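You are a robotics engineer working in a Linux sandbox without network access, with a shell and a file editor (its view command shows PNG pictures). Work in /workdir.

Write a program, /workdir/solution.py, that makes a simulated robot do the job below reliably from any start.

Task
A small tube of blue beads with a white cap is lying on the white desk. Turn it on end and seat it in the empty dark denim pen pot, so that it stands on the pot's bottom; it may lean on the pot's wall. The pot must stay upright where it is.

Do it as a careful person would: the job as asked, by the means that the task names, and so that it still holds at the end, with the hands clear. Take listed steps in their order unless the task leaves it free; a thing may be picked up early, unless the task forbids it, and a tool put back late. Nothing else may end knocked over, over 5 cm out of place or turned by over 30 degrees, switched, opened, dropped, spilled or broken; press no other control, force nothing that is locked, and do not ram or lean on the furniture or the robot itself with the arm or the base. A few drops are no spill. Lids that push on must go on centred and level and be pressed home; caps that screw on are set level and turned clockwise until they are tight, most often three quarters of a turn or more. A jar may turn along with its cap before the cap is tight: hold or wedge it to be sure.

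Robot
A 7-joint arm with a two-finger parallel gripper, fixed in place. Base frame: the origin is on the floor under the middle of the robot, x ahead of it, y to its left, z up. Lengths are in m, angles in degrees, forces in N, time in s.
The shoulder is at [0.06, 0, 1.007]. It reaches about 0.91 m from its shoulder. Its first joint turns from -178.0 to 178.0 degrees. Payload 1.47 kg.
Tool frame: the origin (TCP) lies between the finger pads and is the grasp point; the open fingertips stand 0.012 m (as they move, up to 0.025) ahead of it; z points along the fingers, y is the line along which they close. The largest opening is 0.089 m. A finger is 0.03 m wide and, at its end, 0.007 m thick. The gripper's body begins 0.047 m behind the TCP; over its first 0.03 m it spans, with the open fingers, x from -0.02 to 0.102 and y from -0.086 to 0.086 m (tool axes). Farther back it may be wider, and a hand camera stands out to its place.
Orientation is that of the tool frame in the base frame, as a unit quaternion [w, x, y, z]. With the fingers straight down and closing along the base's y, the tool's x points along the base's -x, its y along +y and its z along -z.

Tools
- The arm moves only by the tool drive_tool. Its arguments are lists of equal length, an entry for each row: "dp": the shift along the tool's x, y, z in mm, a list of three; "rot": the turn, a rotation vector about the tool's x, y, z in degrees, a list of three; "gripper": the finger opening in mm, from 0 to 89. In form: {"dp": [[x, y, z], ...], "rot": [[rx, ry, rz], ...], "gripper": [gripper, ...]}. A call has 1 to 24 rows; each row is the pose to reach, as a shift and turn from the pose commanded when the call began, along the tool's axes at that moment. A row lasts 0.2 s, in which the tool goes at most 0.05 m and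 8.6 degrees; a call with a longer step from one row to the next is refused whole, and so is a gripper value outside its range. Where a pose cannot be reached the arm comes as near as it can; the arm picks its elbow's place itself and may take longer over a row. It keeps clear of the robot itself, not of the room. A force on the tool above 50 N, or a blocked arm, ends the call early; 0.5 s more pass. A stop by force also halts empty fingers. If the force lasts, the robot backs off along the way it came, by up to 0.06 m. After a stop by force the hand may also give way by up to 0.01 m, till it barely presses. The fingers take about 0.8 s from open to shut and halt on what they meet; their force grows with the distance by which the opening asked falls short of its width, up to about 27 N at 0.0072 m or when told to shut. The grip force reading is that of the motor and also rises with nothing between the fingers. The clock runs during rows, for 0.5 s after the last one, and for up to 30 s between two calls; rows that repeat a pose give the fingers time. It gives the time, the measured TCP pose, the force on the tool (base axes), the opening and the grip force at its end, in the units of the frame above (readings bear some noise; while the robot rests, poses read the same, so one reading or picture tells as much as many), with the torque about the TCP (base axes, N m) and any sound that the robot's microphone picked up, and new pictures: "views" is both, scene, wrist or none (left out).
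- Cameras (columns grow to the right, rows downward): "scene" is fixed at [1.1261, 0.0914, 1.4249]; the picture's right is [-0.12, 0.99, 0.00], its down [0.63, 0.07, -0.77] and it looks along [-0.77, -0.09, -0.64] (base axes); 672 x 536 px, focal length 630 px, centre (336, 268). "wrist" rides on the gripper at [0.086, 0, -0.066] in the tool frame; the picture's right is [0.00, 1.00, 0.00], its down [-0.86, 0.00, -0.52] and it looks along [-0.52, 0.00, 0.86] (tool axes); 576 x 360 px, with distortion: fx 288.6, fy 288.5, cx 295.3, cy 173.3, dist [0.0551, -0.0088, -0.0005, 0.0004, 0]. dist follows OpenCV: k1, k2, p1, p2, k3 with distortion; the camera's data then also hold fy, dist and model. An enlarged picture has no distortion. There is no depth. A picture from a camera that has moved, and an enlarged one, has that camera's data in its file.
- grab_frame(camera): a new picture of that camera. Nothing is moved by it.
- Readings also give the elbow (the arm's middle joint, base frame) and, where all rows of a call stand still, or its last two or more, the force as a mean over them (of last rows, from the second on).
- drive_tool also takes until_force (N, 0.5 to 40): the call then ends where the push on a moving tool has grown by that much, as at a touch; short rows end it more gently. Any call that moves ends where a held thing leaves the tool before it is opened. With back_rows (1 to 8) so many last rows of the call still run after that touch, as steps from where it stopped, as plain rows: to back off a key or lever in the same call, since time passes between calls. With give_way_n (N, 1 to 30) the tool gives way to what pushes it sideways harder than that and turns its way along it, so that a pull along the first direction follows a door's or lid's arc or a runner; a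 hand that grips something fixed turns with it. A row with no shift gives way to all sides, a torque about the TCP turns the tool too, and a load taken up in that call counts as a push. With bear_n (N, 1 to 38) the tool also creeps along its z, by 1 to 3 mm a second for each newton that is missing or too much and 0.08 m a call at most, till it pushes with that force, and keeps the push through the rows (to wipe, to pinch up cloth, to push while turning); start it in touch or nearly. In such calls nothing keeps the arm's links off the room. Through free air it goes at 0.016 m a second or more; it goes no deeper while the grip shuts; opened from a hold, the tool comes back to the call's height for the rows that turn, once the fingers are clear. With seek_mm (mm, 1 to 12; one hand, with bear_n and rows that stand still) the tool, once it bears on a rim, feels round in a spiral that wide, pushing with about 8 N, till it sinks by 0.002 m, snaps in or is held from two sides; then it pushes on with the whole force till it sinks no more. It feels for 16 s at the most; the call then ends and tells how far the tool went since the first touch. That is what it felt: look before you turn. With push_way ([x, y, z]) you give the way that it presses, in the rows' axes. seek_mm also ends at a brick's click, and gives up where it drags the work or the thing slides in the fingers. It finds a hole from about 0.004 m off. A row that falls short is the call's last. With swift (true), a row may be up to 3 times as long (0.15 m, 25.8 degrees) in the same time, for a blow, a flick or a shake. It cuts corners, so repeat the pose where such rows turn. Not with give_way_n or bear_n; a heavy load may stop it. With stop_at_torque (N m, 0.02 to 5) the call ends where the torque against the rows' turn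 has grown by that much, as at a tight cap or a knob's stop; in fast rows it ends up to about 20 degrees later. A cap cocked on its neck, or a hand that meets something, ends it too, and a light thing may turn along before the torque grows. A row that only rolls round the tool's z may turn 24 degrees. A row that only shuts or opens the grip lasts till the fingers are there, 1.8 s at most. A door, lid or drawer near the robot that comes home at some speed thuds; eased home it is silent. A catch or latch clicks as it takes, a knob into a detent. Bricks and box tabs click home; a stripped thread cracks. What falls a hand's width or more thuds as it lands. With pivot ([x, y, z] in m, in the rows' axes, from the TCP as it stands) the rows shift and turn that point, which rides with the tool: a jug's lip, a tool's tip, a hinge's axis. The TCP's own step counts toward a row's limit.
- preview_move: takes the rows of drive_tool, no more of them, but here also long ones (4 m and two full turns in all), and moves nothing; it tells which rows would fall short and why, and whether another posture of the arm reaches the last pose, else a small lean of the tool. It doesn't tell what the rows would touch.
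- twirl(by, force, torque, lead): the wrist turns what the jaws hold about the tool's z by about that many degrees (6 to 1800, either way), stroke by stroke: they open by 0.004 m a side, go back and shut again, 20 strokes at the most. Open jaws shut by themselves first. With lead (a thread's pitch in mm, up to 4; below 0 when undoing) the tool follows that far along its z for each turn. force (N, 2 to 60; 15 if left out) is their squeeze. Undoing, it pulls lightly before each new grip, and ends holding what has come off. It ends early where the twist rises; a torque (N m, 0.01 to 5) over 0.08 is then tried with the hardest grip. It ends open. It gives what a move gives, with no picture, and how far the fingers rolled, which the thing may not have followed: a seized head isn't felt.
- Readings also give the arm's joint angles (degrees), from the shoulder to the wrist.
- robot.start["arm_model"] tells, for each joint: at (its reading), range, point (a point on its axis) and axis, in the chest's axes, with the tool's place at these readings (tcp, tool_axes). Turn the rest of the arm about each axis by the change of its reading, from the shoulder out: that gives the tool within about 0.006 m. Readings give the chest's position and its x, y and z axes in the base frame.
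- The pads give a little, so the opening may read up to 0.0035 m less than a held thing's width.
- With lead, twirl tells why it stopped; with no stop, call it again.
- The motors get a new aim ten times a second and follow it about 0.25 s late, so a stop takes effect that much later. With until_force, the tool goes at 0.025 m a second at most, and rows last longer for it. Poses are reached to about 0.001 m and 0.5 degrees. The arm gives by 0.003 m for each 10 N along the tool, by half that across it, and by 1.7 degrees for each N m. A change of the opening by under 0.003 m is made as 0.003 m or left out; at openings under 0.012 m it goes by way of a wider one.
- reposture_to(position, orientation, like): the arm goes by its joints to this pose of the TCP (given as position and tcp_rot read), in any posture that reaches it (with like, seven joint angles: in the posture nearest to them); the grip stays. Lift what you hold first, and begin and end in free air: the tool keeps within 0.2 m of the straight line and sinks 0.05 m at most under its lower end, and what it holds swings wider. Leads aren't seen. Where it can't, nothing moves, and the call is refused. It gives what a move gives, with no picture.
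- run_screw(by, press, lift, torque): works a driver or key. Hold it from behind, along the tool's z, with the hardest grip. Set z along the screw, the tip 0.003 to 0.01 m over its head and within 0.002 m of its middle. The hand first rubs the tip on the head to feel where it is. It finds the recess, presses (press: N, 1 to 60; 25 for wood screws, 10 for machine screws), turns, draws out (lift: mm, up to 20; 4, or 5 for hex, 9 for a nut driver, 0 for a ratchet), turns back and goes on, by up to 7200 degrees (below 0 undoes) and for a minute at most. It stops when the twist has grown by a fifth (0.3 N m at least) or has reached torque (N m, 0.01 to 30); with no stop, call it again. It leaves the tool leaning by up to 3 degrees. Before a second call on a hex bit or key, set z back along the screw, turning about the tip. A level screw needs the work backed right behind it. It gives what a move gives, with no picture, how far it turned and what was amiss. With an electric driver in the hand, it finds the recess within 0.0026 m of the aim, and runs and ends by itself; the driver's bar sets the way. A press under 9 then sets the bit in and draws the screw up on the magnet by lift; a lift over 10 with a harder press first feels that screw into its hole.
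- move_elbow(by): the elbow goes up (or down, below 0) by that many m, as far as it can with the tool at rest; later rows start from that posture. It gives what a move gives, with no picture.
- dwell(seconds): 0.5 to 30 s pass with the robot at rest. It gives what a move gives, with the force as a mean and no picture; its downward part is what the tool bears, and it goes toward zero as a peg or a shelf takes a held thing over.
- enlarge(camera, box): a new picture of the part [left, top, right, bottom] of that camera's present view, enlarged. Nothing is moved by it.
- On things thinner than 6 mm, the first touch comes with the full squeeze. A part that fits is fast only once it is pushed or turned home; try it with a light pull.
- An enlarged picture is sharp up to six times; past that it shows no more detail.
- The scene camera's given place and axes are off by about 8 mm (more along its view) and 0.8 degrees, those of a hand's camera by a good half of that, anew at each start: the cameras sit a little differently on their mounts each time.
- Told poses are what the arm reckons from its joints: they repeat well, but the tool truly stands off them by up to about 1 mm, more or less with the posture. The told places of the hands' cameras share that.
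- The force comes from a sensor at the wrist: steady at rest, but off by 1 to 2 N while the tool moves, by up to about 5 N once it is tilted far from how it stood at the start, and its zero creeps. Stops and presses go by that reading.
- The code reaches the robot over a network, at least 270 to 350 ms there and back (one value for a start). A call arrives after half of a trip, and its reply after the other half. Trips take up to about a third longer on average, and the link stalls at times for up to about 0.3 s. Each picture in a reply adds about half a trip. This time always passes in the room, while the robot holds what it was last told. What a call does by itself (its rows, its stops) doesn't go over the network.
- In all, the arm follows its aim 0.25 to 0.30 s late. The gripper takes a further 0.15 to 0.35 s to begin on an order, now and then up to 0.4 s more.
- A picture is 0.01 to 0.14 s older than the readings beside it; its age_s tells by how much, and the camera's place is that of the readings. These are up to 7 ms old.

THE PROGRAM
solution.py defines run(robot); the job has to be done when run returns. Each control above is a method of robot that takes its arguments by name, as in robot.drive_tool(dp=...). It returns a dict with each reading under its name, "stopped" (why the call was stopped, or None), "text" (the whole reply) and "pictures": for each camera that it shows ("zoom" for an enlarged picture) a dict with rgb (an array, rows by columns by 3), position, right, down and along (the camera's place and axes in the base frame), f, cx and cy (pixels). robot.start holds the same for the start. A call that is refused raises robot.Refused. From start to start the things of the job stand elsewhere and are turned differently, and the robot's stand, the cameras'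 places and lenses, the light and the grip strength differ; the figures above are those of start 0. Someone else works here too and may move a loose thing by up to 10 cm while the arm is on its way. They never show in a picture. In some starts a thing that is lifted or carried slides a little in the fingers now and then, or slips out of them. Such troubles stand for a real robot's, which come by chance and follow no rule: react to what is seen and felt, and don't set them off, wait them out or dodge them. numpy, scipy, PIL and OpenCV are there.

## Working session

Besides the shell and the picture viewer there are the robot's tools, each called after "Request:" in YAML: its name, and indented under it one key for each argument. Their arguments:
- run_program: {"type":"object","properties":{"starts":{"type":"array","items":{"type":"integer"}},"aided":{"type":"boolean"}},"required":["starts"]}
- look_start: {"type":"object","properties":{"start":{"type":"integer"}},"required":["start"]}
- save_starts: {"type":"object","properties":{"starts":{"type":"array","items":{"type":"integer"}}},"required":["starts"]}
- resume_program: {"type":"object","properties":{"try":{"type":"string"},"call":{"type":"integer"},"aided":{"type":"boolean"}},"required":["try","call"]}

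Start 0 reads:
clock: 0.0
position: [0.3346, 0.2028, 1.137]
tcp_rot: [0.0, 0.0, 1.0, 0.001]
wrist_force: [0.0, 0.0, 0.0]
wrist_torque: [0.0, 0.0, 0.0]
opening: 0.0887
grip_force: 0.1
joint angles: [55.6, -25.7, -13.8, 112.8, -5.9, 92.1, -137.2]
elbow: [0.024, -0.0739, 1.2929]
chest position: [0.0001, -0.0001, 1.0071]
chest axes: [[1.0, -0.0002, 0.0], [0.0002, 1.0, 0.0], [0.0, 0.0, 1.0]]
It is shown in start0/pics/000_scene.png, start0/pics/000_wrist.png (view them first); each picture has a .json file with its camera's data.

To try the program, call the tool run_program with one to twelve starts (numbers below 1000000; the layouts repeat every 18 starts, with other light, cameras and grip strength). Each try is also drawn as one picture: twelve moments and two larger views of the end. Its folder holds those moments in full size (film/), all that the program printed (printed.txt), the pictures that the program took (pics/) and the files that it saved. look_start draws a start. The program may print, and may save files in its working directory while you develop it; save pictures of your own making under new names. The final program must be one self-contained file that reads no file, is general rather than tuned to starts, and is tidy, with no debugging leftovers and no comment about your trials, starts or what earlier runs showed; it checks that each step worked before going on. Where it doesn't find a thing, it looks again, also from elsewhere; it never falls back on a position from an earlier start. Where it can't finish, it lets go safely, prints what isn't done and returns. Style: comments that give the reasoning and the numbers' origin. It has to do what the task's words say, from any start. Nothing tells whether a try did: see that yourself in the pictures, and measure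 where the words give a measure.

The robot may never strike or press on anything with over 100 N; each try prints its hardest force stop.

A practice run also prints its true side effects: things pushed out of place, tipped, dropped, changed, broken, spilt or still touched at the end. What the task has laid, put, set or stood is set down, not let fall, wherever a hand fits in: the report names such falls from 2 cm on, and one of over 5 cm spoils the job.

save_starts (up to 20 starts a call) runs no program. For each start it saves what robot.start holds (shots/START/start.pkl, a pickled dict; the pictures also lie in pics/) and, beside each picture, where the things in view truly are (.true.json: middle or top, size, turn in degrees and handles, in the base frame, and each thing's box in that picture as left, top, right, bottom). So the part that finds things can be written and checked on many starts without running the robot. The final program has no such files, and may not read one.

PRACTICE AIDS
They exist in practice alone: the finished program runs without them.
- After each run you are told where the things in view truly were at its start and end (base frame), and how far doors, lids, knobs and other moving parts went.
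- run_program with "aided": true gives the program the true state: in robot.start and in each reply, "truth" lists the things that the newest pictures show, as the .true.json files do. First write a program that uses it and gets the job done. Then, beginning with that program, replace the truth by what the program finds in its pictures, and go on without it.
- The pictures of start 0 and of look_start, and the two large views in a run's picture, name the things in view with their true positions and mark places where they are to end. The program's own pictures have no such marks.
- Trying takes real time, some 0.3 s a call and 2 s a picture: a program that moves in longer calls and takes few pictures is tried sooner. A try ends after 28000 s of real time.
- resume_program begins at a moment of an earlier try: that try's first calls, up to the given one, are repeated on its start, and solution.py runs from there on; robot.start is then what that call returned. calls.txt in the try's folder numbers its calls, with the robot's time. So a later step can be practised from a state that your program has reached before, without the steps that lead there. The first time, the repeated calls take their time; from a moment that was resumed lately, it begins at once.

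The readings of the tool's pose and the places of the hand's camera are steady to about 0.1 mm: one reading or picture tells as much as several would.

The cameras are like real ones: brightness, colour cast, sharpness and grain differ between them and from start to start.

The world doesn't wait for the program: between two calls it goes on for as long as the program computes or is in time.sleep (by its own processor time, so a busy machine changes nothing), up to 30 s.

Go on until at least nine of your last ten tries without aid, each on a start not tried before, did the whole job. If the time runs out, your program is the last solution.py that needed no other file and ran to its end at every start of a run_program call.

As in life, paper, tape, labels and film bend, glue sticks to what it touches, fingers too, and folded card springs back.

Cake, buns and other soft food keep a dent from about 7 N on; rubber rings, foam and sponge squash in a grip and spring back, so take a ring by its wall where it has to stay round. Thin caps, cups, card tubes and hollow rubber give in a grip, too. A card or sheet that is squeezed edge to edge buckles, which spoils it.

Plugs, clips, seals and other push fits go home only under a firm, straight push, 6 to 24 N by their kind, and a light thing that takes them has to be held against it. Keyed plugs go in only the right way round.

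```bash
cd /workdir; ls -laR . | head -50; cat start0/pics/*.json
```

```text
.:
total 16
drwxr-xr-x  4 agent agent 4096 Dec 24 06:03 .
drwxr-xr-x 22 root  root  4096 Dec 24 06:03 ..
drwxr-xr-x  2 agent agent 4096 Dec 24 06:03 pics
drwxr-xr-x  3 agent agent 4096 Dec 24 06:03 start0

./pics:
total 8
drwxr-xr-x 2 agent agent 4096 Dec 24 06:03 .
drwxr-xr-x 4 agent agent 4096 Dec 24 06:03 ..

./start0:
total 12
drwxr-xr-x 3 agent agent 4096 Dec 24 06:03 .
drwxr-xr-x 4 agent agent 4096 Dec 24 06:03 ..
drwxr-xr-x 2 agent agent 4096 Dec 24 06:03 pics

./start0/pics:
total 756
drwxr-xr-x 2 agent agent   4096 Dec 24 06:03 .
drwxr-xr-x 3 agent agent   4096 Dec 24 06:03 ..
-rw-r--r-- 1 agent agent    197 Jan  1  1970 000_scene.json
-rw-r--r-- 1 agent agent 499200 Jan  1  1970 000_scene.png
-rw-r--r-- 1 agent agent    272 Jan  1  1970 000_wrist.json
-rw-r--r-- 1 agent agent 257348 Jan  1  1970 000_wrist.png
{"position": [1.1261, 0.0914, 1.4249], "right": [-0.117, 0.9931, 0.0], "down": [0.6318, 0.0744, -0.7716], "along": [-0.7663, -0.0903, -0.6362], "f": 629.6, "cx": 336.0, "cy": 268.0, "age_s": 0.017}{"position": [0.248, 0.203, 1.2042], "right": [-0.001, 1.0, 0.0026], "down": [0.8551, -0.0004, 0.5185], "along": [0.5185, 0.0027, -0.8551], "f": 288.6, "cx": 295.3, "cy": 173.3, "fy": 288.5, "dist": [0.0551, -0.0088, -0.0005, 0.0004, 0], "model": "radial", "age_s": 0.015}
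```

View /workdir/start0/pics/000_scene.png

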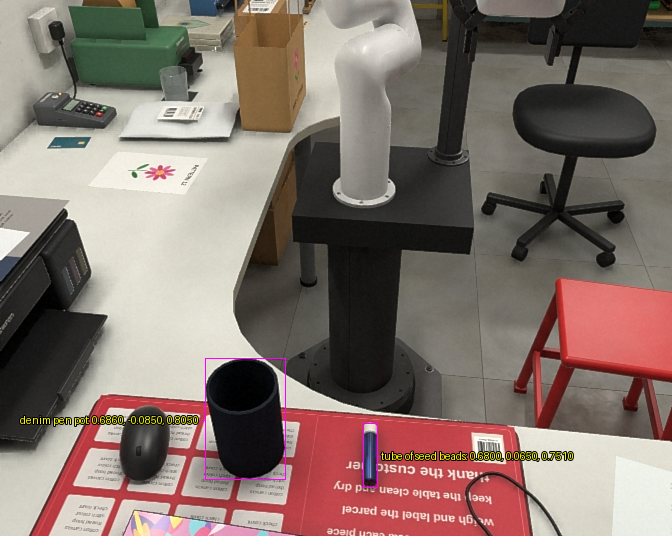

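View /workdir/start0/pics/000_wrist.png

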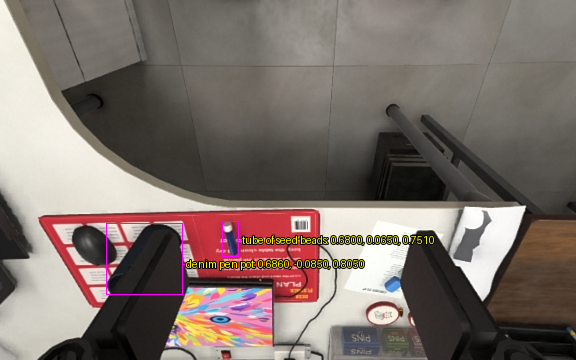

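Request:
save_starts:
  starts: [0,1,2,3,4,5,6,7,8,9,10,11,12,13,14,15,16,17]

```text
shots/0: start.pkl, pics/000_scene.true.json, pics/000_wrist.true.json
shots/1: start.pkl, pics/000_scene.true.json, pics/000_wrist.true.json
shots/2: start.pkl, pics/000_scene.true.json, pics/000_wrist.true.json
shots/3: start.pkl, pics/000_scene.true.json, pics/000_wrist.true.json
shots/4: start.pkl, pics/000_scene.true.json, pics/000_wrist.true.json
shots/5: start.pkl, pics/000_scene.true.json, pics/000_wrist.true.json
shots/6: start.pkl, pics/000_scene.true.json, pics/000_wrist.true.json
shots/7: start.pkl, pics/000_scene.true.json, pics/000_wrist.true.json
shots/8: start.pkl, pics/000_scene.true.json, pics/000_wrist.true.json
shots/9: start.pkl, pics/000_scene.true.json, pics/000_wrist.true.json
shots/10: start.pkl, pics/000_scene.true.json, pics/000_wrist.true.json
shots/11: start.pkl, pics/000_scene.true.json, pics/000_wrist.true.json
shots/12: start.pkl, pics/000_scene.true.json, pics/000_wrist.true.json
shots/13: start.pkl, pics/000_scene.true.json, pics/000_wrist.true.json
shots/14: start.pkl, pics/000_scene.true.json, pics/000_wrist.true.json
shots/15: start.pkl, pics/000_scene.true.json, pics/000_wrist.true.json
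shots/16: start.pkl, pics/000_scene.true.json, pics/000_wrist.true.json
shots/17: start.pkl, pics/000_scene.true.json, pics/000_wrist.true.json
```

```bash
cd /workdir; ls shots/0 shots/0/pics; cat shots/0/pics/*.true.json; echo; python3 -c "
import pickle, numpy as np
d=pickle.load(open('shots/0/start.pkl','rb'))
for k,v in d.items():
    if k=='pictures':
        for c,p in v.items():
            print(c,{kk:(vv if kk!='rgb' else vv.shape) for kk,vv in p.items()})
    else: print(k,repr(v))
"; python3 --version; nproc; python3 -c "import cv2, scipy, numpy; print(cv2.__version__, scipy.__version__, numpy.__version__)"
```

```text
shots/0:
pics
start.pkl

shots/0/pics:
000_scene.json
000_scene.png
000_scene.true.json
000_wrist.json
000_wrist.png
000_wrist.true.json
{"time_s": 0.0, "things": [{"name": "tube of seed beads", "centre": [0.68, 0.065, 0.751], "size": [0.016, 0.082, 0.018], "yaw": 95.0, "tilt": 0, "foot_top_z": [0.742, 0.76], "box": [363, 423, 377, 487]}, {"name": "denim pen pot", "centre": [0.686, -0.085, 0.805], "size": [0.084, 0.084, 0.125], "yaw": 82.0, "tilt": 0, "foot_top_z": [0.742, 0.867], "box": [205, 358, 285, 479]}]}{"time_s": 0.0, "things": [{"name": "tube of seed beads", "centre": [0.68, 0.065, 0.751], "size": [0.016, 0.082, 0.018], "yaw": 95.0, "tilt": 0, "foot_top_z": [0.742, 0.76], "box": [222, 221, 238, 256]}, {"name": "denim pen pot", "centre": [0.686, -0.085, 0.805], "size": [0.084, 0.084, 0.125], "yaw": 82.0, "tilt": 0, "foot_top_z": [0.742, 0.867], "box": [106, 223, 182, 294]}]}
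stopped None
text 'clock: 0.0\nposition: [0.3346, 0.2028, 1.137]\ntcp_rot: [0.0, 0.0, 1.0, 0.001]\nwrist_force: [0.0, 0.0, 0.0]\nwrist_torque: [0.0, 0.0, 0.0]\nopening: 0.0887\ngrip_force: 0.1\njoint angles: [55.6, -25.7, -13.8, 112.8, -5.9, 92.1, -137.2]\nelbow: [0.024, -0.0739, 1.2929]\nchest position: [0.0001, -0.0001, 1.0071]\nchest axes: [[1.0, -0.0002, 0.0], [0.0002, 1.0, 0.0], [0.0, 0.0, 1.0]]'
clock 0.0
position [0.3346, 0.2028, 1.137]
tcp_rot [0.0, 0.0, 1.0, 0.001]
wrist_force [0.0, 0.0, 0.0]
wrist_torque [0.0, 0.0, 0.0]
opening 0.0887
grip_force 0.1
joint angles [55.6, -25.7, -13.8, 112.8, -5.9, 92.1, -137.2]
elbow [0.024, -0.0739, 1.2929]
chest position [0.0001, -0.0001, 1.0071]
chest axes [[1.0, -0.0002, 0.0], [0.0002, 1.0, 0.0], [0.0, 0.0, 1.0]]
scene {'position': array([1.1261, 0.0914, 1.4249]), 'right': array([-0.117 ,  0.9931,  0.    ]), 'down': array([ 0.6318,  0.0744, -0.7716]), 'along': array([-0.7663, -0.0903, -0.6362]), 'f': 629.6, 'cx': 336.0, 'cy': 268.0, 'age_s': 0.017, 'rgb': (536, 672, 3)}
wrist {'position': array([0.248 , 0.203 , 1.2042]), 'right': array([-0.001 ,  1.    ,  0.0026]), 'down': array([ 8.551e-01, -4.000e-04,  5.185e-01]), 'along': array([ 0.5185,  0.0027, -0.8551]), 'f': 288.6, 'cx': 295.3, 'cy': 173.3, 'fy': 288.5, 'dist': array([ 0.0551, -0.0088, -0.0005,  0.0004,  0.    ]), 'model': 'radial', 'age_s': 0.015, 'rgb': (360, 576, 3)}
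arm_model {'at': [55.58, -25.74, -13.85, 112.83, -5.9, 92.11, -137.2], 'range': [[-175.0, 175.0], [-116.0, 118.0], [-175.0, 175.0], [-3.0, 181.0], [-175.0, 175.0], [-95.0, 178.0], [-175.0, 175.0]], 'point': [[0.06, 0.0, 0.0], [0.06, 0.0, 0.0], [-0.0119, -0.105, 0.2639], [0.0244, -0.0742, 0.2861], [0.2787, 0.1505, 0.3765], [0.2787, 0.1505, 0.3765], [0.3345, 0.2024, 0.2797]], 'axis': [[0.0, 0.0, 1.0], [-0.8249, 0.5653, 0.0], [-0.2455, -0.3582, 0.9008], [-0.6791, 0.7267, 0.1039], [0.7329, 0.6793, 0.0391], [-0.6798, 0.7334, 0.0012], [0.0009, 0.0024, -1.0]], 'slides': [False, False, False, False, False, False, False], 'tcp': [0.3346, 0.2028, 0.1299], 'tool_axes': [[-1.0, -0.0006, -0.0009], [-0.0006, 1.0, 0.0024], [0.0009, 0.0024, -1.0]]}
Python 3.13.15
2
4.12.0 1.16.1 2.3.5
```

```bash
cd /workdir; python3 -c "
import pickle, json, numpy as np, cv2
ims=[];ws=[]
for s in range(18):
    d=pickle.load(open(f'shots/{s}/start.pkl','rb'))
    t=json.load(open(f'shots/{s}/pics/000_scene.true.json'))
    print(s,d['position'],d['tcp_rot'],d['pictures']['scene']['position'],d['pictures']['scene']['f'], d['arm_model']['joints'][1]['point'] if 'joints' in d['arm_model'] else '')
    print('    ',json.dumps(t))
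    ims.append(d['pictures']['scene']['rgb']); ws.append(d['pictures']['wrist']['rgb'])
    print(ims[-1].shape, ws[-1].shape)
for k in range(3):
    a=np.vstack([np.hstack(ims[k*6+3*j:k*6+3*j+3]) for j in range(2)])
    cv2.imwrite(f'pics/scenes{k}.png',a[:,:,::-1])
for k in range(2):
    a=np.vstack([np.hstack(ws[k*9+3*j:k*9+3*j+3]) for j in range(3)])
    cv2.imwrite(f'pics/wrists{k}.png',a[:,:,::-1])
"
```

```text
0 [0.3346, 0.2028, 1.137] [0.0, 0.0, 1.0, 0.001] [1.1261 0.0914 1.4249] 629.6 
     {"time_s": 0.0, "things": [{"name": "tube of seed beads", "centre": [0.68, 0.065, 0.751], "size": [0.016, 0.082, 0.018], "yaw": 95.0, "tilt": 0, "foot_top_z": [0.742, 0.76], "box": [363, 423, 377, 487]}, {"name": "denim pen pot", "centre": [0.686, -0.085, 0.805], "size": [0.084, 0.084, 0.125], "yaw": 82.0, "tilt": 0, "foot_top_z": [0.742, 0.867], "box": [205, 358, 285, 479]}]}
(536, 672, 3) (360, 576, 3)
1 [0.1056, 0.445, 1.1295] [0.0, -0.001, 1.0, 0.0] [0.7396 0.9531 1.3714] 634.8 
     {"time_s": 0.0, "things": [{"name": "tube of seed beads", "centre": [0.527, 0.528, 0.751], "size": [0.016, 0.082, 0.018], "yaw": 31.0, "tilt": 0, "foot_top_z": [0.742, 0.76], "box": [233, 476, 303, 515]}, {"name": "denim pen pot", "centre": [0.513, 0.417, 0.805], "size": [0.084, 0.084, 0.125], "yaw": -25.0, "tilt": 0, "foot_top_z": [0.742, 0.867], "box": [187, 337, 266, 460]}]}
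(536, 672, 3) (360, 576, 3)
2 [0.3957, 0.2405, 1.1694] [0.0, 0.0, 1.0, 0.0] [-0.1351  0.5747  1.3226] 689.0 
     {"time_s": 0.0, "things": [{"name": "tube of seed beads", "centre": [0.506, 0.557, 0.751], "size": [0.016, 0.082, 0.018], "yaw": 70.0, "tilt": 0, "foot_top_z": [0.742, 0.76], "box": [171, 421, 202, 480]}, {"name": "denim pen pot", "centre": [0.593, 0.446, 0.805], "size": [0.084, 0.084, 0.125], "yaw": 40.0, "tilt": 0, "foot_top_z": [0.742, 0.867], "box": [226, 297, 296, 414]}]}
(536, 672, 3) (360, 576, 3)
3 [0.0063, 0.4629, 1.1726] [0.0, 0.0, 1.0, 0.001] [0.5231 0.0517 1.6129] 736.3 
     {"time_s": 0.0, "things": [{"name": "tube of seed beads", "centre": [0.336, 0.578, 0.751], "size": [0.016, 0.082, 0.018], "yaw": -127.0, "tilt": 0, "foot_top_z": [0.742, 0.76], "box": [407, 315, 444, 368]}, {"name": "denim pen pot", "centre": [0.495, 0.438, 0.805], "size": [0.084, 0.084, 0.125], "yaw": -172.0, "tilt": 0, "foot_top_z": [0.742, 0.867], "box": [455, 405, 546, 520]}]}
(536, 672, 3) (360, 576, 3)
4 [0.1143, 0.516, 1.1186] [0.0, -0.001, 1.0, 0.0] [0.3514 1.0094 1.4562] 736.2 
     {"time_s": 0.0, "things": [{"name": "tube of seed beads", "centre": [0.482, 0.48, 0.751], "size": [0.016, 0.082, 0.018], "yaw": -70.0, "tilt": 0, "foot_top_z": [0.742, 0.76], "box": [166, 467, 240, 503]}, {"name": "denim pen pot", "centre": [0.578, 0.371, 0.805], "size": [0.084, 0.084, 0.125], "yaw": 146.0, "tilt": 0, "foot_top_z": [0.742, 0.867], "box": [83, 323, 171, 446]}]}
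(536, 672, 3) (360, 576, 3)
5 [0.2584, 0.3707, 1.1182] [0.0, 0.0, 1.0, 0.0] [-0.0312  0.7384  1.3905] 638.8 
     {"time_s": 0.0, "things": [{"name": "tube of seed beads", "centre": [0.404, 0.483, 0.751], "size": [0.016, 0.082, 0.018], "yaw": 31.0, "tilt": 0, "foot_top_z": [0.742, 0.76], "box": [221, 433, 258, 496]}, {"name": "denim pen pot", "centre": [0.494, 0.373, 0.805], "size": [0.084, 0.084, 0.125], "yaw": -24.0, "tilt": 0, "foot_top_z": [0.742, 0.867], "box": [222, 294, 294, 406]}]}
(536, 672, 3) (360, 576, 3)
6 [0.253, 0.4288, 1.1723] [0.0, 0.0, 1.0, 0.0] [ 0.4926 -0.1088  1.4653] 736.3 
     {"time_s": 0.0, "things": [{"name": "tube of seed beads", "centre": [0.49, 0.535, 0.751], "size": [0.016, 0.082, 0.018], "yaw": 24.0, "tilt": 0, "foot_top_z": [0.742, 0.76], "box": [381, 316, 414, 368]}, {"name": "denim pen pot", "centre": [0.568, 0.378, 0.805], "size": [0.084, 0.084, 0.125], "yaw": -132.0, "tilt": 0, "foot_top_z": [0.742, 0.867], "box": [419, 355, 507, 484]}]}
(536, 672, 3) (360, 576, 3)
7 [0.3618, 0.3216, 1.1563] [0.0, 0.0, 1.0, -0.002] [0.7859 0.7769 1.4124] 684.0 
     {"time_s": 0.0, "things": [{"name": "tube of seed beads", "centre": [0.445, 0.514, 0.751], "size": [0.016, 0.082, 0.018], "yaw": 34.0, "tilt": 0, "foot_top_z": [0.742, 0.76], "box": [358, 467, 433, 496]}, {"name": "denim pen pot", "centre": [0.52, 0.422, 0.805], "size": [0.084, 0.084, 0.125], "yaw": -56.0, "tilt": 0, "foot_top_z": [0.742, 0.867], "box": [247, 373, 329, 506]}]}
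(536, 672, 3) (360, 576, 3)
8 [0.1463, 0.4945, 1.0998] [0.0, 0.0, 1.0, 0.0] [ 0.5779 -0.0843  1.4684] 736.3 
     {"time_s": 0.0, "things": [{"name": "tube of seed beads", "centre": [0.503, 0.452, 0.751], "size": [0.016, 0.082, 0.018], "yaw": 51.0, "tilt": 0, "foot_top_z": [0.742, 0.76], "box": [394, 382, 447, 438]}, {"name": "denim pen pot", "centre": [0.604, 0.412, 0.805], "size": [0.084, 0.084, 0.125], "yaw": 51.0, "tilt": 0, "foot_top_z": [0.742, 0.867], "box": [463, 362, 560, 497]}]}
(536, 672, 3) (360, 576, 3)
9 [0.2353, 0.3937, 1.179] [0.0, -0.001, 1.0, 0.0] [0.4547 0.9284 1.4097] 691.3 
     {"time_s": 0.0, "things": [{"name": "tube of seed beads", "centre": [0.358, 0.481, 0.751], "size": [0.016, 0.082, 0.018], "yaw": -14.0, "tilt": 0, "foot_top_z": [0.742, 0.76], "box": [374, 442, 396, 513]}, {"name": "denim pen pot", "centre": [0.52, 0.428, 0.805], "size": [0.084, 0.084, 0.125], "yaw": 95.0, "tilt": 0, "foot_top_z": [0.742, 0.867], "box": [188, 352, 276, 486]}]}
(536, 672, 3) (360, 576, 3)
10 [0.1652, 0.4457, 1.1838] [0.0, -0.001, 1.0, 0.001] [0.9601 0.253  1.4559] 567.5 
     {"time_s": 0.0, "things": [{"name": "tube of seed beads", "centre": [0.493, 0.465, 0.751], "size": [0.016, 0.082, 0.018], "yaw": -53.0, "tilt": 0, "foot_top_z": [0.742, 0.76], "box": [405, 409, 457, 452]}, {"name": "denim pen pot", "centre": [0.565, 0.364, 0.805], "size": [0.084, 0.084, 0.125], "yaw": 63.0, "tilt": 0, "foot_top_z": [0.742, 0.867], "box": [341, 405, 411, 519]}]}
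(536, 672, 3) (360, 576, 3)
11 [0.137, 0.5164, 1.108] [0.0, -0.001, 1.0, 0.001] [ 0.5485 -0.2026  1.4208] 736.3 
     {"time_s": 0.0, "things": [{"name": "tube of seed beads", "centre": [0.49, 0.421, 0.751], "size": [0.016, 0.082, 0.018], "yaw": 165.0, "tilt": 0, "foot_top_z": [0.742, 0.76], "box": [366, 376, 405, 430]}, {"name": "denim pen pot", "centre": [0.616, 0.328, 0.805], "size": [0.084, 0.084, 0.125], "yaw": 124.0, "tilt": 0, "foot_top_z": [0.742, 0.867], "box": [448, 378, 545, 519]}]}
(536, 672, 3) (360, 576, 3)
12 [0.363, -0.0752, 1.163] [0.0, 0.0, 1.0, 0.0] [0.7183 0.4863 1.4877] 688.3 
     {"time_s": 0.0, "things": [{"name": "tube of seed beads", "centre": [0.75, 0.046, 0.751], "size": [0.016, 0.082, 0.018], "yaw": 30.0, "tilt": 0, "foot_top_z": [0.742, 0.76], "box": [193, 434, 246, 488]}, {"name": "denim pen pot", "centre": [0.731, -0.08, 0.805], "size": [0.084, 0.084, 0.125], "yaw": 13.0, "tilt": 0, "foot_top_z": [0.742, 0.867], "box": [171, 291, 251, 405]}]}
(536, 672, 3) (360, 576, 3)
13 [0.3893, -0.0414, 1.1494] [0.0, 0.0, 1.0, 0.0] [ 0.9537 -0.0799  1.4679] 694.6 
     {"time_s": 0.0, "things": [{"name": "tube of seed beads", "centre": [0.448, 0.413, 0.751], "size": [0.016, 0.082, 0.018], "yaw": -140.0, "tilt": 0, "foot_top_z": [0.742, 0.76], "box": [463, 307, 488, 354]}, {"name": "denim pen pot", "centre": [0.631, 0.334, 0.805], "size": [0.084, 0.084, 0.125], "yaw": -127.0, "tilt": 0, "foot_top_z": [0.742, 0.867], "box": [479, 358, 571, 483]}]}
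(536, 672, 3) (360, 576, 3)
14 [0.32, 0.3224, 1.1627] [-0.002, -0.001, 1.0, 0.001] [0.9358 0.2764 1.371 ] 698.6 
     {"time_s": 0.0, "things": [{"name": "tube of seed beads", "centre": [0.372, 0.543, 0.751], "size": [0.016, 0.082, 0.018], "yaw": -179.0, "tilt": 0, "foot_top_z": [0.742, 0.76], "box": [439, 378, 503, 398]}, {"name": "denim pen pot", "centre": [0.505, 0.445, 0.805], "size": [0.084, 0.084, 0.125], "yaw": 102.0, "tilt": 0, "foot_top_z": [0.742, 0.867], "box": [382, 386, 477, 536]}]}
(536, 672, 3) (360, 576, 3)
15 [0.3898, 0.0374, 1.1619] [0.001, -0.001, 1.0, 0.0] [0.101  0.6745 1.4794] 699.6 
     {"time_s": 0.0, "things": [{"name": "tube of seed beads", "centre": [0.494, 0.427, 0.751], "size": [0.016, 0.082, 0.018], "yaw": 111.0, "tilt": 0, "foot_top_z": [0.742, 0.76], "box": [166, 456, 237, 488]}, {"name": "denim pen pot", "centre": [0.567, 0.341, 0.805], "size": [0.084, 0.084, 0.125], "yaw": 117.0, "tilt": 0, "foot_top_z": [0.742, 0.867], "box": [161, 306, 244, 424]}]}
(536, 672, 3) (360, 576, 3)
16 [0.3825, 0.3723, 1.1014] [-0.001, 0.001, 1.0, 0.003] [0.0736 0.7923 1.4486] 736.3 
     {"time_s": 0.0, "things": [{"name": "tube of seed beads", "centre": [0.412, 0.431, 0.751], "size": [0.016, 0.082, 0.018], "yaw": -126.0, "tilt": 0, "foot_top_z": [0.742, 0.76], "box": [259, 419, 291, 486]}, {"name": "denim pen pot", "centre": [0.503, 0.458, 0.805], "size": [0.084, 0.084, 0.125], "yaw": -47.0, "tilt": 0, "foot_top_z": [0.742, 0.867], "box": [147, 333, 237, 463]}, {"name": "desk mat", "centre": [0.559, 0.448, 0.741], "size": [0.57, 0.295, 0.002], "yaw": -43.0, "tilt": 0, "foot_top_z": [0.74, 0.742], "box": [61, 247, 320, 536]}, {"name": "mouse", "centre": [0.649, 0.266, 0.759], "size": [0.062, 0.103, 0.034], "yaw": -30.0, "tilt": 0, "foot_top_z": [0.742, 0.776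], "box": [180, 265, 257, 310]}]}
(536, 672, 3) (360, 576, 3)
17 [0.4545, 0.0836, 1.1408] [0.0, -0.001, 1.0, -0.001] [-0.041   0.4739  1.6064] 713.0 
     {"time_s": 0.0, "things": [{"name": "tube of seed beads", "centre": [0.325, 0.571, 0.751], "size": [0.016, 0.082, 0.018], "yaw": 23.0, "tilt": 0, "foot_top_z": [0.742, 0.76], "box": [148, 426, 211, 478]}, {"name": "denim pen pot", "centre": [0.471, 0.52, 0.805], "size": [0.084, 0.084, 0.125], "yaw": 176.0, "tilt": 0, "foot_top_z": [0.742, 0.867], "box": [148, 269, 228, 373]}]}
(536, 672, 3) (360, 576, 3)
```

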